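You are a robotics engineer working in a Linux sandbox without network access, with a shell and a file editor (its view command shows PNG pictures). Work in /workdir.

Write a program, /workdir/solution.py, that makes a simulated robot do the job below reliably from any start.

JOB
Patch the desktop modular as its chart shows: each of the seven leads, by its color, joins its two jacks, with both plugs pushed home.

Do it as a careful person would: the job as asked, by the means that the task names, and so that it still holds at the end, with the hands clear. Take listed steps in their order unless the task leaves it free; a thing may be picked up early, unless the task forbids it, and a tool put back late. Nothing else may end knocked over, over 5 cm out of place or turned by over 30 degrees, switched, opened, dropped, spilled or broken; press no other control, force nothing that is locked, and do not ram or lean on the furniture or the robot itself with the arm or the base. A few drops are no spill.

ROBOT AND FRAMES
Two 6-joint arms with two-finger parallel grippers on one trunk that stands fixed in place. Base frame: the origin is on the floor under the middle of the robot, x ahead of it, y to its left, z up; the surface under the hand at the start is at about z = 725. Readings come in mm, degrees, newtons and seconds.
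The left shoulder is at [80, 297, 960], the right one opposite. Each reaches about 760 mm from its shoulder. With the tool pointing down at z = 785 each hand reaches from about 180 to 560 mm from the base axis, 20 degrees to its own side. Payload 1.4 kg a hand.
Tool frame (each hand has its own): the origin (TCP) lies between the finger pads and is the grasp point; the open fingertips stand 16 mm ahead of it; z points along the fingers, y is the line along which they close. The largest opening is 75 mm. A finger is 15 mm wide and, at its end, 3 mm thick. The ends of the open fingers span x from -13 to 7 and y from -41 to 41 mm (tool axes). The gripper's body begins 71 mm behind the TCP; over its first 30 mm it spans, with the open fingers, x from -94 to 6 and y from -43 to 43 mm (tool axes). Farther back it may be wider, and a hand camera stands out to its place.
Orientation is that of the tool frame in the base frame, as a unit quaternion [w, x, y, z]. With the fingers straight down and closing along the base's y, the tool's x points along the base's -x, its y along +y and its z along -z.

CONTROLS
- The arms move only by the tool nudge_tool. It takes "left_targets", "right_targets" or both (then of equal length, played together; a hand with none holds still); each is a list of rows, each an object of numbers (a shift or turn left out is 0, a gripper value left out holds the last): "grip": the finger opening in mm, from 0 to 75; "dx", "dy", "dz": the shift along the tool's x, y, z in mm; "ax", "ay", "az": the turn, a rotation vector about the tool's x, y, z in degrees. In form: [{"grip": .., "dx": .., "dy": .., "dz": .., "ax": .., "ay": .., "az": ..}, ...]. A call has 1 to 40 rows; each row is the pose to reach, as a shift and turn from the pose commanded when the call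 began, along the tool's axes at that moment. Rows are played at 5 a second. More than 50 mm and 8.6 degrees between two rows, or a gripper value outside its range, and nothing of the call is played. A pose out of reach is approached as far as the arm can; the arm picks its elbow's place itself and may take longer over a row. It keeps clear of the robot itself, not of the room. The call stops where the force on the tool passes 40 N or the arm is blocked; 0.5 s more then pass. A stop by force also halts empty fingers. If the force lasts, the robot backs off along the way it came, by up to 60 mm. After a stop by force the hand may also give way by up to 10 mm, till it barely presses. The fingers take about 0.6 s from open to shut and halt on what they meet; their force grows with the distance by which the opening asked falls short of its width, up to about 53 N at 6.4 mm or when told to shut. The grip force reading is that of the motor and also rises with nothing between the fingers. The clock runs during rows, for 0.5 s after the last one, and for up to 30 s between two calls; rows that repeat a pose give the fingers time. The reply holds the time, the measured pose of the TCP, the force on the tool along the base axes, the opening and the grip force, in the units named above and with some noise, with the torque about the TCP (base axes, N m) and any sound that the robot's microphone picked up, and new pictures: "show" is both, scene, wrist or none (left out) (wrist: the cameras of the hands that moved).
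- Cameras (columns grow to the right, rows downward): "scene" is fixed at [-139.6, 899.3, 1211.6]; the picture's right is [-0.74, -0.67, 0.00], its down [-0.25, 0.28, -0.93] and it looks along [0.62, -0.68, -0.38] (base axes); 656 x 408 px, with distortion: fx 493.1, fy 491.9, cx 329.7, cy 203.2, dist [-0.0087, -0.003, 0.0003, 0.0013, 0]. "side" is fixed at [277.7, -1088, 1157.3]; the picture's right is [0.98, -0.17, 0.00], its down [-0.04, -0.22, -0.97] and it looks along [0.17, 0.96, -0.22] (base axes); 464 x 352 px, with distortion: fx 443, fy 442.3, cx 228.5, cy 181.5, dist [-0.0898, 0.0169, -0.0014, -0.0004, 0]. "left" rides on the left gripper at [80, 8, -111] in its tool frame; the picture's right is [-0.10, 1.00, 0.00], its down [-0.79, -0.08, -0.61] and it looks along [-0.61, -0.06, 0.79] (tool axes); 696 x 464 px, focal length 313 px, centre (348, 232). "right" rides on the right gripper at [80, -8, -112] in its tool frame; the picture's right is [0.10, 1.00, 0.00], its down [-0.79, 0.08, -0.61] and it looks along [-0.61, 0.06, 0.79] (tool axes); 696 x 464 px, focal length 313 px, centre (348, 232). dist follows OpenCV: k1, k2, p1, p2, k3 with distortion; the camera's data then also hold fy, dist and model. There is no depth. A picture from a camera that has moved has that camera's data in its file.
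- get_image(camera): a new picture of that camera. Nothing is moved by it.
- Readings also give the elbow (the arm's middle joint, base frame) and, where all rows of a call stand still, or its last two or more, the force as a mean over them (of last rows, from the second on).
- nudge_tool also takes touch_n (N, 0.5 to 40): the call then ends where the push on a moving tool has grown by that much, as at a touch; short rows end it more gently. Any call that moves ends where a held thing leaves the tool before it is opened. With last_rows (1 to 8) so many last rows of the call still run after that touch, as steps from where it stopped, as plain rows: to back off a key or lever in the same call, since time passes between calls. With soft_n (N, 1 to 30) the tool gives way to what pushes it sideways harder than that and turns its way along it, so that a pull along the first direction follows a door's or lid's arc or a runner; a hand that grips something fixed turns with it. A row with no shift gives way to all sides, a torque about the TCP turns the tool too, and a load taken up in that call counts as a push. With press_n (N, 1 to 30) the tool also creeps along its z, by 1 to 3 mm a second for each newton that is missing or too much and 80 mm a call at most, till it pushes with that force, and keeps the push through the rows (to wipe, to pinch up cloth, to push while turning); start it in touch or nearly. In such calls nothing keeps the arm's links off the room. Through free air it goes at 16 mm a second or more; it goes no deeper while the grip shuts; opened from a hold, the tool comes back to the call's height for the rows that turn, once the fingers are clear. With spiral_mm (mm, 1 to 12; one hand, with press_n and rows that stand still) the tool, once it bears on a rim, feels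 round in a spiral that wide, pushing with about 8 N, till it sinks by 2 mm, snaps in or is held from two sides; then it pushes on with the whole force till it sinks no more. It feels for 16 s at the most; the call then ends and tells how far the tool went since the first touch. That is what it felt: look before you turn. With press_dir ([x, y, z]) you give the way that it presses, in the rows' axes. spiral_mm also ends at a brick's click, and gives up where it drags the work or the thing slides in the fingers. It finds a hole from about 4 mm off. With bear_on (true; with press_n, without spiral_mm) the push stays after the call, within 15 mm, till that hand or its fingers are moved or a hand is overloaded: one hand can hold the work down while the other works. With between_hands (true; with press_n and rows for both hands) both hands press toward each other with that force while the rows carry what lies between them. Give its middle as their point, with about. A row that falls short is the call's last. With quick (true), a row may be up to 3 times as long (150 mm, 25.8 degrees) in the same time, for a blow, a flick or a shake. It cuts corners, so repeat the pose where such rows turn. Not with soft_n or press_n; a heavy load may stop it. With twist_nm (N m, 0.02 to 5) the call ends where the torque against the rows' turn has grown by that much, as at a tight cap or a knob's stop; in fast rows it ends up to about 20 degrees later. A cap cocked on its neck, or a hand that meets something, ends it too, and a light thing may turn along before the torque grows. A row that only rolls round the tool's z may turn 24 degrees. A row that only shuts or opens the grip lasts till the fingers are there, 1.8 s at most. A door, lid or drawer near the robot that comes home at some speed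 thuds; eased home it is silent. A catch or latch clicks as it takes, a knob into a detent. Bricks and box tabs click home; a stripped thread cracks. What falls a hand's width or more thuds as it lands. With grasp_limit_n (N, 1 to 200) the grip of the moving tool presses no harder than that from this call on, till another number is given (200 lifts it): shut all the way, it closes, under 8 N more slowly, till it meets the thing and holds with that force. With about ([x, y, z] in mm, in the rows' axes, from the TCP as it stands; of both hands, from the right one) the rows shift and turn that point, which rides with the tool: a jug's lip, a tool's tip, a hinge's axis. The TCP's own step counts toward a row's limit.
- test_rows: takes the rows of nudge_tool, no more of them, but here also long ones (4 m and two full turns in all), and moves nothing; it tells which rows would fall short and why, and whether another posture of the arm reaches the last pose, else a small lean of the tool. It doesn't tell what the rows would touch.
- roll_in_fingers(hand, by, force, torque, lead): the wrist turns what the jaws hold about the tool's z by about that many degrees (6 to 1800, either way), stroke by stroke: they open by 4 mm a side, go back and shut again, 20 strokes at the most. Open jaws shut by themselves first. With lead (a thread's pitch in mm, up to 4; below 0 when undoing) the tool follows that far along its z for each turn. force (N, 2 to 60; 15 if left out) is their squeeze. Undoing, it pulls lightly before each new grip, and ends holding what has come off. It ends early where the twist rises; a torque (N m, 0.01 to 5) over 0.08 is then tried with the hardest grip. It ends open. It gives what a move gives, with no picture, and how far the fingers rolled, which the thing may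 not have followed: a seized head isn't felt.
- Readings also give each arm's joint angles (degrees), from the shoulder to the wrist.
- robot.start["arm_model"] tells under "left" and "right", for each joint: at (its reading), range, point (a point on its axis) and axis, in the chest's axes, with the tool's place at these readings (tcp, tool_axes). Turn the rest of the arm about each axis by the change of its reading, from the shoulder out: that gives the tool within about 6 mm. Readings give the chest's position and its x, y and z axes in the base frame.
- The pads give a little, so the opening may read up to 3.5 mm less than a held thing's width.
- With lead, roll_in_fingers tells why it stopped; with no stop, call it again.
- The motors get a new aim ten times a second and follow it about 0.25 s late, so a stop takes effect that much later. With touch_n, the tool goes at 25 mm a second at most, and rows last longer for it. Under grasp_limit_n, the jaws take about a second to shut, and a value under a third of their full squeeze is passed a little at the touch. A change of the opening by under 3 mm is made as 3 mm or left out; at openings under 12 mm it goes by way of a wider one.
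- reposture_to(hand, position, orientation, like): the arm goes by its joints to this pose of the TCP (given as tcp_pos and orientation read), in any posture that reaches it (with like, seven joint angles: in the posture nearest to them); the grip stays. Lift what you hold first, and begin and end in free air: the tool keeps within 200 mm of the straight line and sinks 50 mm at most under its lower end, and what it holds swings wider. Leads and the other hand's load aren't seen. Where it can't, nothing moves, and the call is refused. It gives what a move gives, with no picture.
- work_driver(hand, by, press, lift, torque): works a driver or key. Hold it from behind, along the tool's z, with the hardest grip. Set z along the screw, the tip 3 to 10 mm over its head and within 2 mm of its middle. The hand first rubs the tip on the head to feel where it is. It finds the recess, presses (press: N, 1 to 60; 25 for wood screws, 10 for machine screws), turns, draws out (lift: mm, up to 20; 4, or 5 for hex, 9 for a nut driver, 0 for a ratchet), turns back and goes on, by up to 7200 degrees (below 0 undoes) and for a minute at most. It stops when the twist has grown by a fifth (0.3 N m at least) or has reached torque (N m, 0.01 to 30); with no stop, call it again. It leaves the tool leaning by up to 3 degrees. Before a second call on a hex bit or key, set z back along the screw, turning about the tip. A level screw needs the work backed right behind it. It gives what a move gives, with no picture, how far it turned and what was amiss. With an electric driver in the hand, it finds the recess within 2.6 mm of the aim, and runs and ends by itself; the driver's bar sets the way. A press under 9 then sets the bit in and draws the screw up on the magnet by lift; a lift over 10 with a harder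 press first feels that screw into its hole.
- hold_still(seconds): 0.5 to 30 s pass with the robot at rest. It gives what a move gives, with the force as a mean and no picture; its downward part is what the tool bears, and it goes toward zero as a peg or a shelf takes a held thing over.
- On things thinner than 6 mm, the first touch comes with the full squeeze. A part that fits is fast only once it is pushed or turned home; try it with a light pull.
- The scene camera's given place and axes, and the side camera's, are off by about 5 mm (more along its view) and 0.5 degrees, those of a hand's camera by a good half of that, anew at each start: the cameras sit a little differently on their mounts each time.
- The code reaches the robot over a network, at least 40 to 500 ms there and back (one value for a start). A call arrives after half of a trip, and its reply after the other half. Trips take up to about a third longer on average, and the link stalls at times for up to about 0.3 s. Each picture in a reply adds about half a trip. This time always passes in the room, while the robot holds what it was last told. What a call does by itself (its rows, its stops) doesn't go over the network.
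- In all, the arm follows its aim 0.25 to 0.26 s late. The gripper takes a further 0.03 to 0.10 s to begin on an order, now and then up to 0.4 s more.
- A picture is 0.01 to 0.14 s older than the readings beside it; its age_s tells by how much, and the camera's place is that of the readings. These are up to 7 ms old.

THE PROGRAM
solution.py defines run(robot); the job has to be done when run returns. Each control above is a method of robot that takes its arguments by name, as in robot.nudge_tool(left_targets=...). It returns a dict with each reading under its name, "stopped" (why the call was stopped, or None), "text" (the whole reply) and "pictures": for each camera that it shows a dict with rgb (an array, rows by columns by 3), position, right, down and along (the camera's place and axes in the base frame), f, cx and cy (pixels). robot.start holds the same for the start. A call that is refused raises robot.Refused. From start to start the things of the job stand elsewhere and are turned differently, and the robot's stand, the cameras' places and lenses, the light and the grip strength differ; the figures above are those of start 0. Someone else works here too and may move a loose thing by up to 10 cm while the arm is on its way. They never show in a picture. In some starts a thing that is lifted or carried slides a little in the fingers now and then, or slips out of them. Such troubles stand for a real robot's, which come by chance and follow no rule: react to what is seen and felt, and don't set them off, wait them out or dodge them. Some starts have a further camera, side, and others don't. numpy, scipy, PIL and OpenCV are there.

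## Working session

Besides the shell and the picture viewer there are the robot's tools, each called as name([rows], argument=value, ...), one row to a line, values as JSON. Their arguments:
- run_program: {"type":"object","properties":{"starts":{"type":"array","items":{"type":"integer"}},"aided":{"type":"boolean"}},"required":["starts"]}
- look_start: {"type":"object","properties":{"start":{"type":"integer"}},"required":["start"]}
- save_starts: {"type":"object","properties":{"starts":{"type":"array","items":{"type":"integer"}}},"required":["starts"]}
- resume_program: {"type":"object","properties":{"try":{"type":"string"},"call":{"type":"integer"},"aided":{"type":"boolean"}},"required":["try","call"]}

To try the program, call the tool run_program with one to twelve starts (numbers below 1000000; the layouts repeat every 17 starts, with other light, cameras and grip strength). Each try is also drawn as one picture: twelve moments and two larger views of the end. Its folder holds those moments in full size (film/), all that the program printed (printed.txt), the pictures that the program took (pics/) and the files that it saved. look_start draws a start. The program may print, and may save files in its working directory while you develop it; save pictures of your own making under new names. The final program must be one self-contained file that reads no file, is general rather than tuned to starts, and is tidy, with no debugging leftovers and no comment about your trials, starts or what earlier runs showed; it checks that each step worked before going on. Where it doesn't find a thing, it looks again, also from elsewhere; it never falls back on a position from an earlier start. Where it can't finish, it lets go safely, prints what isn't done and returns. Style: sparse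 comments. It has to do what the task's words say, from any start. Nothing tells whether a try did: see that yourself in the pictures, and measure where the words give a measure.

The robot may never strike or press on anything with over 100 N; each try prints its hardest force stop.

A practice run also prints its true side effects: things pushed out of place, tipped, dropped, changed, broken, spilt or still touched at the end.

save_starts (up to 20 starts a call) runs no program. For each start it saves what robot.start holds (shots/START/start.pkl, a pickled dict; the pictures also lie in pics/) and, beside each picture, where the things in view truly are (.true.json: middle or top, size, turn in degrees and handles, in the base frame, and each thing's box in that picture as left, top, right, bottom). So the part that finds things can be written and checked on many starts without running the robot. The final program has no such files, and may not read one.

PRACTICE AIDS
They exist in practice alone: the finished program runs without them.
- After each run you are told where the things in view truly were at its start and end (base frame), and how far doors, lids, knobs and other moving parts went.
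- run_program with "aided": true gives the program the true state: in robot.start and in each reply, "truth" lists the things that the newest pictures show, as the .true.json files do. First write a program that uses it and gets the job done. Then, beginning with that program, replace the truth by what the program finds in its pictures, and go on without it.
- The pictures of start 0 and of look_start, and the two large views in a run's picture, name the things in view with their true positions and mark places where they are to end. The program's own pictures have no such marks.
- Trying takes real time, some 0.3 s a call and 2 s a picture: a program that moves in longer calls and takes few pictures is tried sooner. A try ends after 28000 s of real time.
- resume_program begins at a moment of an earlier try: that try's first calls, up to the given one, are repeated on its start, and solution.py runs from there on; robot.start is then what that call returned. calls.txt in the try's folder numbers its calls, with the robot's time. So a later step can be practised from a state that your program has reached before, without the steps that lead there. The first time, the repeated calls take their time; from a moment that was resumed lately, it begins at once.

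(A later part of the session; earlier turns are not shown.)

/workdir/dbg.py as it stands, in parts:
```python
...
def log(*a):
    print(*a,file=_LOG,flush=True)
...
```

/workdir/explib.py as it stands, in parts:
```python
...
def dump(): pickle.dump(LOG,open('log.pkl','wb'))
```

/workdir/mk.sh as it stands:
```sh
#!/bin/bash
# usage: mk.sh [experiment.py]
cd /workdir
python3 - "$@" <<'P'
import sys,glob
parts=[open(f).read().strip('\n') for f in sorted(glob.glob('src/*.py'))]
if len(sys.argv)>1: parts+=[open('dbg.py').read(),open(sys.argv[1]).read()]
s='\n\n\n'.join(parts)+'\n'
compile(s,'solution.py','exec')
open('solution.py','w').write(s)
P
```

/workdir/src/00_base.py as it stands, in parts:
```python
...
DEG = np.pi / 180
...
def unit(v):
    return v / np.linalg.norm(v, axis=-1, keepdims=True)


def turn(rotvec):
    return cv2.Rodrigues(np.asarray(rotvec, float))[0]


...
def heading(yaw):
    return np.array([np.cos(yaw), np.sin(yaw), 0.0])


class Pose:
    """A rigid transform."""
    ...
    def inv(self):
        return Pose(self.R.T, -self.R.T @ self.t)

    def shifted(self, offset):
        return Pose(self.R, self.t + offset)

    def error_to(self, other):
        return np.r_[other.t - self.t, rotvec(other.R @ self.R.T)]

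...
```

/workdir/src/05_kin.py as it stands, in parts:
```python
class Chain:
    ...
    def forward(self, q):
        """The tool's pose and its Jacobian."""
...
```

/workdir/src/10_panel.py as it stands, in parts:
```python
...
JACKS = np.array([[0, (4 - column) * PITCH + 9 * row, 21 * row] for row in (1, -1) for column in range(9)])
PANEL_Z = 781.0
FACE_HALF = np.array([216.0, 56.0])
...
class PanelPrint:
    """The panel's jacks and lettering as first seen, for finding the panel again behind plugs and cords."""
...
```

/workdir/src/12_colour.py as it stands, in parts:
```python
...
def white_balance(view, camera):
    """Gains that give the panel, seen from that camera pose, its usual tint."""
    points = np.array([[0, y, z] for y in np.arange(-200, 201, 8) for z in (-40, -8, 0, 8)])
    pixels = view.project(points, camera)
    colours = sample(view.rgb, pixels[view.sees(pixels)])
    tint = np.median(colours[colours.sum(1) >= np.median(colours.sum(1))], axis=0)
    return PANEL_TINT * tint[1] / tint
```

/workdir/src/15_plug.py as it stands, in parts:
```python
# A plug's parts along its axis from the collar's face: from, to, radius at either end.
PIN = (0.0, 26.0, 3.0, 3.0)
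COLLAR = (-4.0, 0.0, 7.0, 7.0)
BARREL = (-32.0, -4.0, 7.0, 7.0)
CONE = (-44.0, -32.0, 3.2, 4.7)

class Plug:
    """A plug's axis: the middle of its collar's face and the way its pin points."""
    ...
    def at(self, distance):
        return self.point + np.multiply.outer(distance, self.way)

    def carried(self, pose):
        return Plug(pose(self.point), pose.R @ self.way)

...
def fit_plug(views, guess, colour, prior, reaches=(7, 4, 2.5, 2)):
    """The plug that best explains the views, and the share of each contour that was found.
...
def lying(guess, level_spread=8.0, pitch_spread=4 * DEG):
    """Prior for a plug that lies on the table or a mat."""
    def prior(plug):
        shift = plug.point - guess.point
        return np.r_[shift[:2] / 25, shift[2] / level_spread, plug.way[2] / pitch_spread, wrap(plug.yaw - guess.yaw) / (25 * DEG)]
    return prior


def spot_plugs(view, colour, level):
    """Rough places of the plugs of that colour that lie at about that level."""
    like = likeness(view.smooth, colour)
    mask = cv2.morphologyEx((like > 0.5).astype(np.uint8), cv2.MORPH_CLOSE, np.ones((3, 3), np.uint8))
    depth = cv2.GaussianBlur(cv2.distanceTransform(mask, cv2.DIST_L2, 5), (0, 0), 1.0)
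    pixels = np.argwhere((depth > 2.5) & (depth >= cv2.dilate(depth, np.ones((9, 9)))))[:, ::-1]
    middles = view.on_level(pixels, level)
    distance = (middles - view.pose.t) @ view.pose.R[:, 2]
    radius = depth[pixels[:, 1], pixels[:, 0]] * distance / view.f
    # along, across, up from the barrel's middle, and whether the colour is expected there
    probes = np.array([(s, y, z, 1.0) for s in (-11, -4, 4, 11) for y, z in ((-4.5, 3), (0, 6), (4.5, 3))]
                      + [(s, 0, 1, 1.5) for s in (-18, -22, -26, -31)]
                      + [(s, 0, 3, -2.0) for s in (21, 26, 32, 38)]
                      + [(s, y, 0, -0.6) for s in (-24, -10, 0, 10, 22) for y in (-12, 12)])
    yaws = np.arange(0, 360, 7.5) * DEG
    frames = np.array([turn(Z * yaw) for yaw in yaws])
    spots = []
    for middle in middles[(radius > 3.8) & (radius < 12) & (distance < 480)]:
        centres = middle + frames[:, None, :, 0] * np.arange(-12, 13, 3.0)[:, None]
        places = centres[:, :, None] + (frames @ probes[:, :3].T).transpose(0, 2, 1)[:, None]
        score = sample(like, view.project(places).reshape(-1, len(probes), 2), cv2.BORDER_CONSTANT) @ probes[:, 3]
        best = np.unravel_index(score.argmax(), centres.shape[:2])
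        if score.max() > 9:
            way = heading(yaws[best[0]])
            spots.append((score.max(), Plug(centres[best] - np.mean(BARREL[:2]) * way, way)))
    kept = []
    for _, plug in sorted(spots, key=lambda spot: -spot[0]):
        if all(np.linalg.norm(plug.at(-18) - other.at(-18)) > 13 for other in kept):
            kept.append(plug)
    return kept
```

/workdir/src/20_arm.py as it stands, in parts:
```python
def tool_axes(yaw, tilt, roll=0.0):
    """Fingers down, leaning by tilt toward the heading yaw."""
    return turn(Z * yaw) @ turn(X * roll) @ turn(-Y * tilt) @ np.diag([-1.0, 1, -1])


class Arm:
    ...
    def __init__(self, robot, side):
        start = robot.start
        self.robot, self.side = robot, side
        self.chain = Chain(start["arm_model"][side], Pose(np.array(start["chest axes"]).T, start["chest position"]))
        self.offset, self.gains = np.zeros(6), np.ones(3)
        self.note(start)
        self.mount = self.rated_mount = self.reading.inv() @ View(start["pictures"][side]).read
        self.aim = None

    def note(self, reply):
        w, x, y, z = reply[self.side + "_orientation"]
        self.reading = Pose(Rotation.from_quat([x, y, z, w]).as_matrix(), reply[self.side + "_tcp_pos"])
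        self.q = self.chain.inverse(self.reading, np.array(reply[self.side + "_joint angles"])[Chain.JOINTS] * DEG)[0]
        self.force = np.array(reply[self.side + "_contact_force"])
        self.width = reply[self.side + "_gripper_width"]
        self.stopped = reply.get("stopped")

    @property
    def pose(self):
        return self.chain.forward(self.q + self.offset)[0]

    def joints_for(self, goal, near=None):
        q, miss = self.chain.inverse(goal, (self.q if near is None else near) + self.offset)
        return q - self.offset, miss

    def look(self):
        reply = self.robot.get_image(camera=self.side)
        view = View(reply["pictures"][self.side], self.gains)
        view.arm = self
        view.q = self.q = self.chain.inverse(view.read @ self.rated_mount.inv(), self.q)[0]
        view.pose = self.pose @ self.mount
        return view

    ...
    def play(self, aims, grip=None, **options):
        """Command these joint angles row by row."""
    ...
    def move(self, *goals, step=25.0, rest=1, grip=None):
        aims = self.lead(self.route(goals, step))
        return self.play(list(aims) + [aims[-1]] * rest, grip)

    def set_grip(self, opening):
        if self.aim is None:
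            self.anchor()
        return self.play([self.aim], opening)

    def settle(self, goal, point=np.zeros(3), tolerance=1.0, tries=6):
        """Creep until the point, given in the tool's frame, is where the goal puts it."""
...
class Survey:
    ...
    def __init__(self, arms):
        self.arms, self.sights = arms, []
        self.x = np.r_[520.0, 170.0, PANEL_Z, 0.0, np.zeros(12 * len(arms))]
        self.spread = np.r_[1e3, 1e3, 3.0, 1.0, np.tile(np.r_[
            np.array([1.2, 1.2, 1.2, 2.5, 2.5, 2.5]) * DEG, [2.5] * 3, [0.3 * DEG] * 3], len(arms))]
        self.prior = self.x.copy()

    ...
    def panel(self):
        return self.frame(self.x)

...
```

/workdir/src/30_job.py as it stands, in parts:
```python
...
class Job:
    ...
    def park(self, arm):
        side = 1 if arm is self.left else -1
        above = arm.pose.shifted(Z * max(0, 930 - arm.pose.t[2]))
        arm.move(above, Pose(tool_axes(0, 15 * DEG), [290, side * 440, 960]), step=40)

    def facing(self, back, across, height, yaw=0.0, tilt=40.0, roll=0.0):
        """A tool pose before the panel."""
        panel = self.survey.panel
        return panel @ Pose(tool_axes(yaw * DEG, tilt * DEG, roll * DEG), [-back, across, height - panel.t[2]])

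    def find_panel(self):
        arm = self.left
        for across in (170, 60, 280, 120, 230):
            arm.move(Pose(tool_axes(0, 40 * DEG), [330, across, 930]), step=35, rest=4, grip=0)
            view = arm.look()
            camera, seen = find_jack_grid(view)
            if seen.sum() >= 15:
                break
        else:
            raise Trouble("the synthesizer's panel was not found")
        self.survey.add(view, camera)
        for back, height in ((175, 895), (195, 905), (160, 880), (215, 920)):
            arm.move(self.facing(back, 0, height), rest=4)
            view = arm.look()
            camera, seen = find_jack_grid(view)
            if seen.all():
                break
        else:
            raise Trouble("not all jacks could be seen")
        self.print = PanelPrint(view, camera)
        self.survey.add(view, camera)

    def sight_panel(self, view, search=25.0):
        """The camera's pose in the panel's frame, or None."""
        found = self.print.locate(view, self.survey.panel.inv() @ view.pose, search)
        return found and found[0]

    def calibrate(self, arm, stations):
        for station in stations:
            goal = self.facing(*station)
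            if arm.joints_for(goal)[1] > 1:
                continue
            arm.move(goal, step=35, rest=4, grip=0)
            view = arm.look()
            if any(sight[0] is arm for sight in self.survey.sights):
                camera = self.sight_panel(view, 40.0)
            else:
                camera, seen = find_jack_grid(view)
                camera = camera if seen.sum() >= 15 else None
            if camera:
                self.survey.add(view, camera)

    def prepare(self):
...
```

View /workdir/v/a.png

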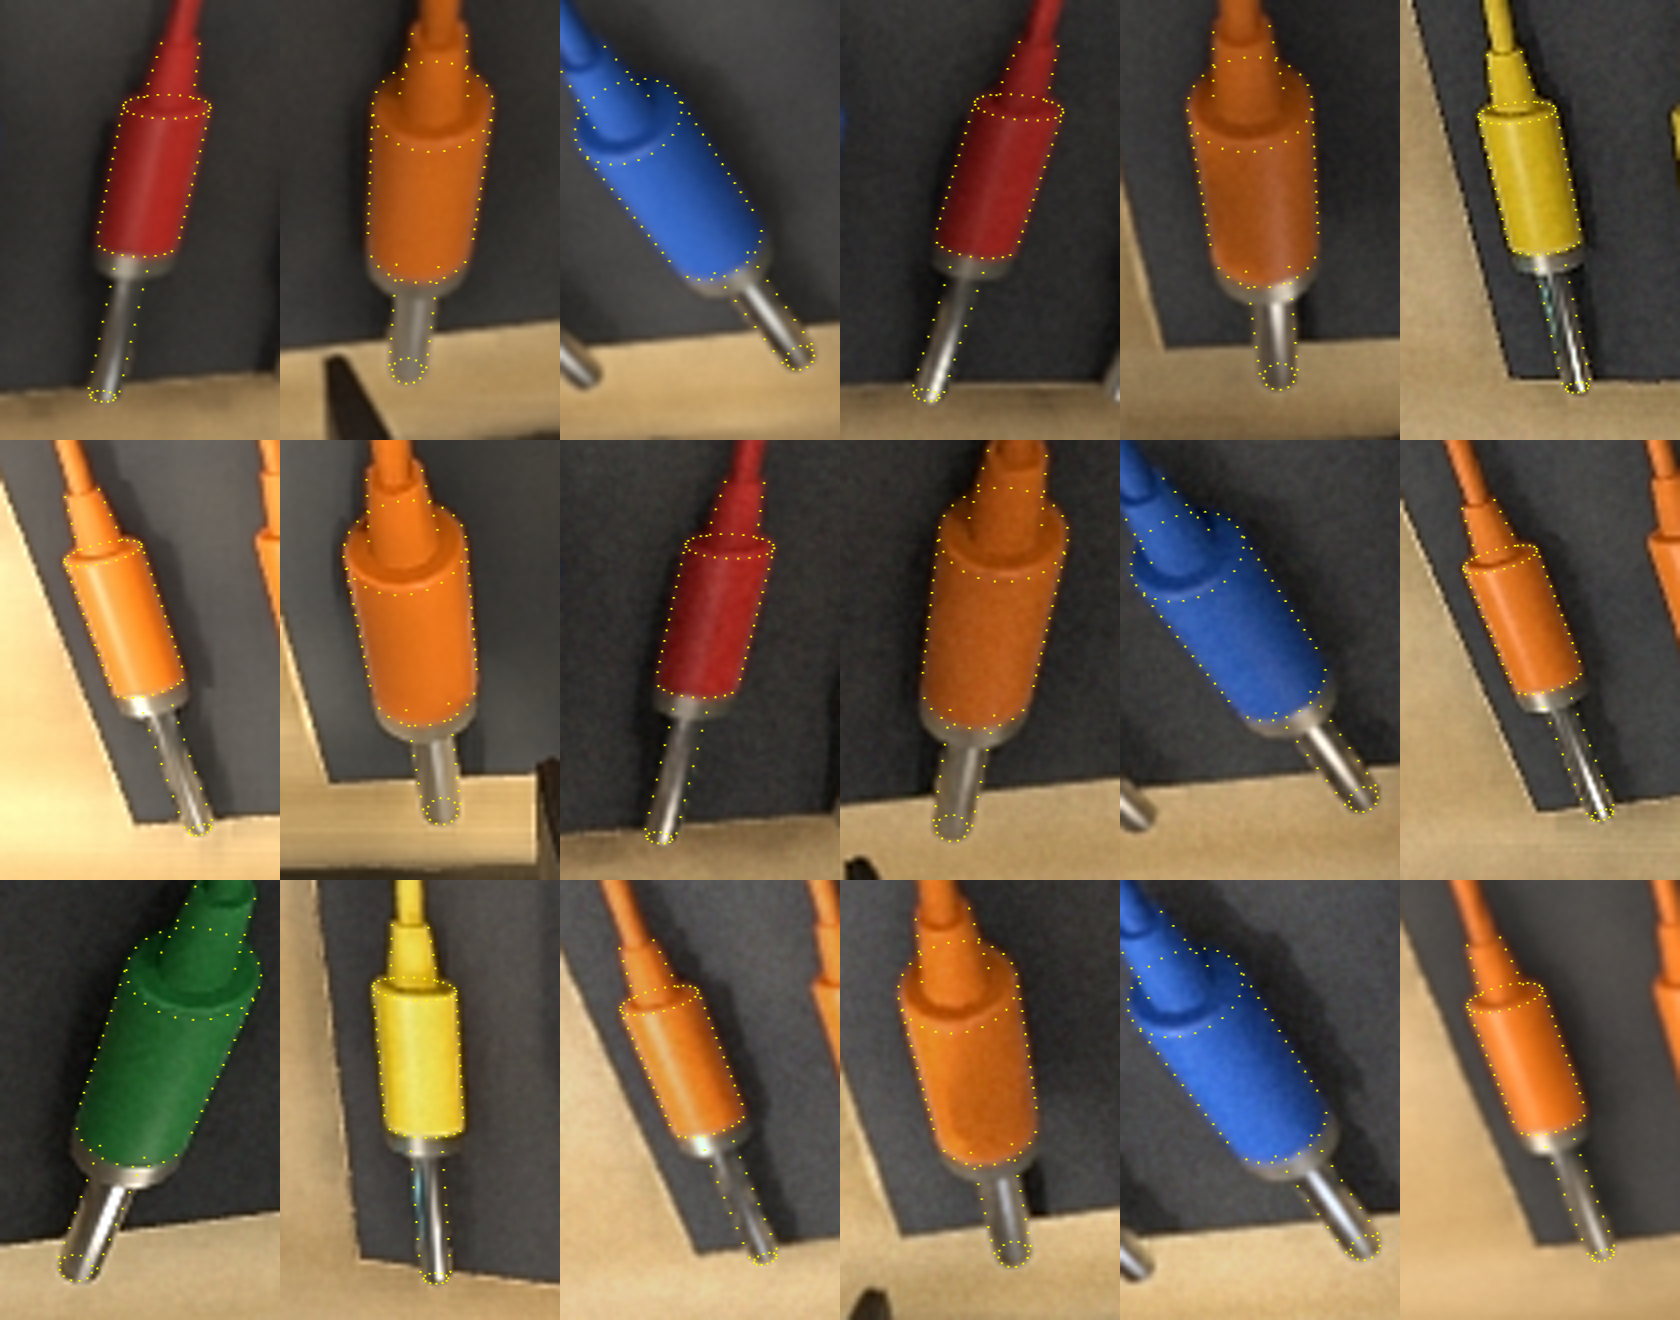

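```bash
cd /workdir && python3 - <<'E'
s=open('src/15_plug.py').read()
s=s.replace('''PIN = (0.0, 26.0, 3.0, 3.0)
COLLAR = (-4.0, 0.0, 7.0, 7.0)
BARREL = (-32.0, -4.0, 7.0, 7.0)
CONE = (-44.0, -32.0, 3.2, 4.7)''','''PIN = (0.0, 29.7, 2.9, 2.9)
COLLAR = (-3.0, 0.0, 7.2, 7.2)
BARREL = (-28.0, -3.0, 7.0, 7.0)
CONE = (-40.0, -28.0, 2.8, 4.1)''')
s=s.replace("for s in (-11, -4, 4, 11)","for s in (-10, -3, 3, 10)").replace("(-18, -22, -26, -31)","(-16, -20, -24, -29)").replace("(21, 26, 32, 38)","(18, 24, 30, 36)").replace("plug.at(-18) - other.at(-18)","plug.at(-15) - other.at(-15)")
open('src/15_plug.py','w').write(s)
s=open('src/10_panel.py').read()
s=s.replace("PANEL_Z = 781.0","PANEL_Z = 780.0")
open('src/10_panel.py','w').write(s)
s=open('src/20_arm.py').read()
s=s.replace("np.r_[1e3, 1e3, 3.0, 1.0,","np.r_[1e3, 1e3, 2.0, 1.0,")
s=s.replace('''        self.stopped = reply.get("stopped")''','''        self.stopped = reply.get("stopped")
        self.reply = reply''')
s=s.replace('''                self.aim = None
                return False''','''                self.aim = self.q if "now the measured one" in self.stopped else None
                return False''')
open('src/20_arm.py','w').write(s)
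s=open('src/30_job.py').read()
s=s.replace('''        self.print = PanelPrint(view, camera)
''','''        self.print = PanelPrint(view, camera)
        arm.gains = white_balance(view, camera)
''')
s=s.replace('''                camera = camera if seen.sum() >= 15 else None
''','''                camera = camera if seen.sum() >= 15 else None
                if camera:
                    arm.gains = white_balance(view, camera)
''')
open('src/30_job.py','w').write(s)
E
cat > e5.py <<'E'
TILT=43*DEG
K=np.array([100,100,100,18,18,18])*1000.
REC=[]
def best_plugs(v,c,level):
    out=[]
    for g in spot_plugs(v,c,level):
        p,q=fit_plug([v],g,c,lying(g))
        if q['barrel']>.6 and q['front']>.4: out.append(p)
    return out
def grasp(p,up=0,back=27,tilt=TILT):
    return Pose(tool_axes(p.yaw,tilt),p.at(-back)+Z*(7.5+up))
def held_prior(g):
    def prior(p):
        return np.r_[(p.at(-19)-g.at(-19))/3,(p.way-g.way)/(5*DEG)]
    return prior
def pick(J,A,c,p):
    level=J.survey.panel.t[2]-36
    A.move(grasp(p,110),grasp(p,45),rest=3,grip=34)
    v=A.look(); g=Plug(np.r_[p.point[:2],level],heading(p.yaw))
    g=min(spot_plugs(v,c,level),key=lambda s:np.linalg.norm(s.point-g.point))
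    p,q=fit_plug([v],g,c,lying(g,2,1*DEG)); log('hover',v.n,p.point,p.yaw/DEG,level,q)
    G=grasp(p)
    A.move(grasp(p,12),step=15,rest=1); A.settle(grasp(p,12),tolerance=2,tries=2)
    A.move(grasp(p,-1),step=5,rest=2); e=A.pose.error_to(G); log('down',e[:3],e[3:]/DEG,A.force)
    v=A.look(); p2,q=fit_plug([v],p,c,held_prior(p)); log('open',v.n,p2.point-p.point,p2.way,q)
    A.set_grip(0); A.play([A.aim]*2); e=A.pose.error_to(G); log('closed',A.width,e[:3],e[3:]/DEG,A.force)
    v=A.look(); p2,q=fit_plug([v],p,c,held_prior(p)); log('shut',v.n,p2.point-p.point,p2.way,q)
    h=p2.carried(A.pose.inv()); log('in hand',h.at(-19),h.way)
    A.move(A.pose.shifted(Z*70),step=12,rest=2)
    return inhand(A,c,h)[0]
def inhand(A,c,h):
    v=A.look(); g=h.carried(A.pose); p,q=fit_plug([v],g,c,held_prior(g)); h=p.carried(A.pose.inv()); log('in hand',v.n,A.width,h.at(-19),h.at(30),h.way,{k:round(float(x),1) for k,x in q.items()})
    return h,v
def aimed(panel,jack,h,depth,roll=0):
    "tool pose that has the plug's tip that deep in the jack"
    side=unit(Y-h.way*h.way[1]); R=panel.R@turn(X*roll)@np.array([h.way,side,np.cross(h.way,side)])
    return Pose(R,panel(JACKS[jack]+X*depth)-R@h.at(PIN[1]))
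def insert(J,A,c,h,jack,off=(0,0)):
    P=J.survey.panel
    A.move(A.pose.shifted(Z*max(0,840-A.pose.t[2])),aimed(P,jack,h,-40).shifted(Z*50),aimed(P,jack,h,-20),step=20,rest=2)
    for d in (-8,-8):
        h,v=inhand(A,c,h); cam=J.sight_panel(v,12)
        if cam: P=v.pose@cam.inv(); log('local',P(JACKS[jack])-J.survey.panel(JACKS[jack]))
        G=aimed(P,jack,h,d).shifted(P.R@np.r_[0,off])
        if d!=-8 or np.linalg.norm(A.pose.t-G.t)>4: A.move(G,step=6)
        A.settle(G,h.at(PIN[1]))
    F=0; last=None
    tip=lambda: P.inv()(A.pose(h.at(PIN[1])))-JACKS[jack]
    for k in range(30):
        s=tip()[0]
        if last is not None:
            F=F+2.5 if s-last<1 else max(0,F-1) if s-last>4 else F
        if F>26: break
        last=s
        G=aimed(P,jack,h,s+3).shifted(P.R@np.r_[0,off]); q=A.joints_for(G)[0]; T,Jm=A.chain.forward(q+A.offset)
        along=A.joints_for(G.shifted(P.R[:,0]*3),q)[0]-q
        w=np.r_[P.R[:,0],np.cross(G(h.at(-19))-G.t,P.R[:,0])]*F
        aim=q+A.PLAY*np.clip(along/(.1*DEG),-1,1)+Jm.T@w/K
        ok=A.play([aim]*2)
        r=A.reply; e=A.pose.error_to(G)
        REC.append((A.aim,A.q,A.force,r[A.side+'_moment'],F))
        extra={k:v for k,v in r.items() if 'sound' in k or 'hear' in k}
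        log('push',k,'F',F,'tip',tip(),'rot',e[3:]/DEG,'read',A.force,np.array(r[A.side+'_moment']),'lag',(A.aim-A.q)/DEG,A.width,extra or '',A.stopped or '')
        if not ok: break
        if k%4==3: A.look()
    log([l for l in r['text'].split('\n') if not l.startswith(('left','right','chest'))])
    A.play(np.linspace(A.aim,A.q,4)[1:]); log('relaxed',tip())
    inhand(A,c,h)
    A.set_grip(26); A.look()
    G=A.pose
    A.move(G.shifted(Z*25-P.R[:,0]*12),G.shifted(Z*70-P.R[:,0]*30),step=12,rest=2); A.look()
def run(robot):
    J=Job(robot); J.prepare(); A=J.left
    try:
        level=J.survey.panel.t[2]-36
        log(J.survey.x[:4])
        for c,across,jacks in (('orange',170,(9,14)),('red',380,(0,11))):
          for jack in jacks:
            A.move(A.pose.shifted(Z*max(0,880-A.pose.t[2])),J.facing(140,across-30,870,0,5),rest=3,grip=34)
            v=A.look(); ps=[p for p in best_plugs(v,c,level) if p.point[2]<760 and (J.survey.panel.inv()(p.point))[0]<-30]; log(c,v.n,[(p.point,p.yaw/DEG) for p in ps])
            p=min(ps,key=lambda p:p.point[1])
            h=pick(J,A,c,p)
            insert(J,A,c,h,jack)
        J.park(A)
    except Exception: log(traceback.format_exc())
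    pickle.dump(REC,open('rec.pkl','wb'))
E
./mk.sh e5.py
```

```text
(no output)
```

run_program(starts=[0,4])

```text
start 0: the program ran to its end; ended at 275 s after 211 calls; force stops 1, the hardest at 40 N; side effects: none; picture: runs/006_start0/film.png
truly, at the start (base frame, mm): red synth lead middle [333.0, 568.0, 740.0]; red synth plug middle [457.0, 582.0, 744.0], turned -92.0 degrees; red synth plug middle [456.0, 545.0, 744.0], turned -92.0 degrees; orange synth lead middle [326.0, 346.0, 740.0]; orange synth plug middle [450.0, 360.0, 744.0], turned -92.0 degrees; orange synth plug middle [449.0, 324.0, 744.0], turned -92.0 degrees; yellow synth lead middle [338.0, -194.0, 740.0]; yellow synth plug middle [462.0, -176.0, 744.0], turned -90.0 degrees; yellow synth plug middle [462.0, -213.0, 744.0], turned -90.0 degrees; green synth lead middle [328.0, 420.0, 740.0]; green synth plug middle [452.0, 434.0, 744.0], turned -92.0 degrees; green synth plug middle [451.0, 397.0, 744.0], turned -92.0 degrees; blue synth lead middle [330.0, 493.0, 740.0]; blue synth plug middle [455.0, 508.0, 744.0], turned -92.0 degrees; blue synth plug middle [453.0, 471.0, 744.0], turned -92.0 degrees; purple synth lead middle [338.0, -46.0, 740.0]
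truly, at the end (base frame, mm): red synth lead middle [386.0, 422.0, 759.0]; red synth plug middle [446.0, 560.0, 744.0], turned -38.0 degrees; red synth plug middle [525.0, 390.0, 801.0], turned -85.0 degrees; orange synth lead middle [394.0, 212.0, 730.0]; orange synth plug middle [453.0, 364.0, 744.0], turned -30.0 degrees; orange synth plug middle [529.0, 129.0, 732.0], turned -106.0 degrees; yellow synth lead middle [338.0, -194.0, 740.0]; yellow synth plug middle [462.0, -176.0, 744.0], turned -90.0 degrees; yellow synth plug middle [462.0, -213.0, 744.0], turned -90.0 degrees; green synth lead middle [328.0, 420.0, 740.0]; green synth plug middle [452.0, 434.0, 744.0], turned -92.0 degrees; green synth plug middle [451.0, 398.0, 744.0], turned -91.0 degrees; blue synth lead middle [330.0, 493.0, 740.0]; blue synth plug middle [455.0, 508.0, 744.0], turned -91.0 degrees; blue synth plug middle [453.0, 471.0, 744.0], turned -92.0 degrees; purple synth lead middle [338.0, -46.0, 740.0]

start 4: the program ran to its end; ended at 235 s after 152 calls; force stops 14, the hardest at 48 N; side effects: pb four board is still touched; pb red lead b is still touched; picture: runs/006_start4/film.png
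truly, at the start (base frame, mm): red synth lead middle [281.0, 563.0, 740.0]; red synth plug middle [405.0, 577.0, 744.0], turned -92.0 degrees; red synth plug middle [403.0, 540.0, 744.0], turned -92.0 degrees; orange synth lead middle [271.0, 341.0, 740.0]; orange synth plug middle [396.0, 355.0, 744.0], turned -92.0 degrees; orange synth plug middle [395.0, 318.0, 744.0], turned -92.0 degrees; yellow synth lead middle [282.0, -196.0, 740.0]; yellow synth plug middle [406.0, -179.0, 744.0], turned -91.0 degrees; yellow synth plug middle [405.0, -216.0, 744.0], turned -91.0 degrees; green synth lead middle [274.0, 415.0, 740.0]; green synth plug middle [399.0, 429.0, 744.0], turned -92.0 degrees; green synth plug middle [397.0, 392.0, 744.0], turned -92.0 degrees; blue synth lead middle [278.0, 489.0, 740.0]; blue synth plug middle [402.0, 503.0, 744.0], turned -92.0 degrees; blue synth plug middle [400.0, 466.0, 744.0], turned -92.0 degrees; purple synth lead middle [284.0, -48.0, 740.0]
truly, at the end (base frame, mm): red synth lead middle [353.0, 601.0, 740.0]; red synth plug middle [478.0, 622.0, 744.0], turned -90.0 degrees; red synth plug middle [475.0, 575.0, 744.0], turned -92.0 degrees; orange synth lead middle [333.0, 378.0, 740.0]; orange synth plug middle [455.0, 416.0, 744.0], turned -78.0 degrees; orange synth plug middle [451.0, 391.0, 744.0], turned -66.0 degrees; yellow synth lead middle [300.0, -182.0, 740.0]; yellow synth plug middle [425.0, -173.0, 744.0], turned -94.0 degrees; yellow synth plug middle [423.0, -210.0, 744.0], turned -94.0 degrees; green synth lead middle [339.0, 449.0, 740.0]; green synth plug middle [463.0, 462.0, 744.0], turned -93.0 degrees; green synth plug middle [462.0, 440.0, 744.0], turned -83.0 degrees; blue synth lead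 middle [346.0, 526.0, 740.0]; blue synth plug middle [469.0, 534.0, 744.0], turned -96.0 degrees; blue synth plug middle [470.0, 507.0, 744.0], turned -91.0 degrees; purple synth lead middle [312.0, -34.0, 740.0]
```

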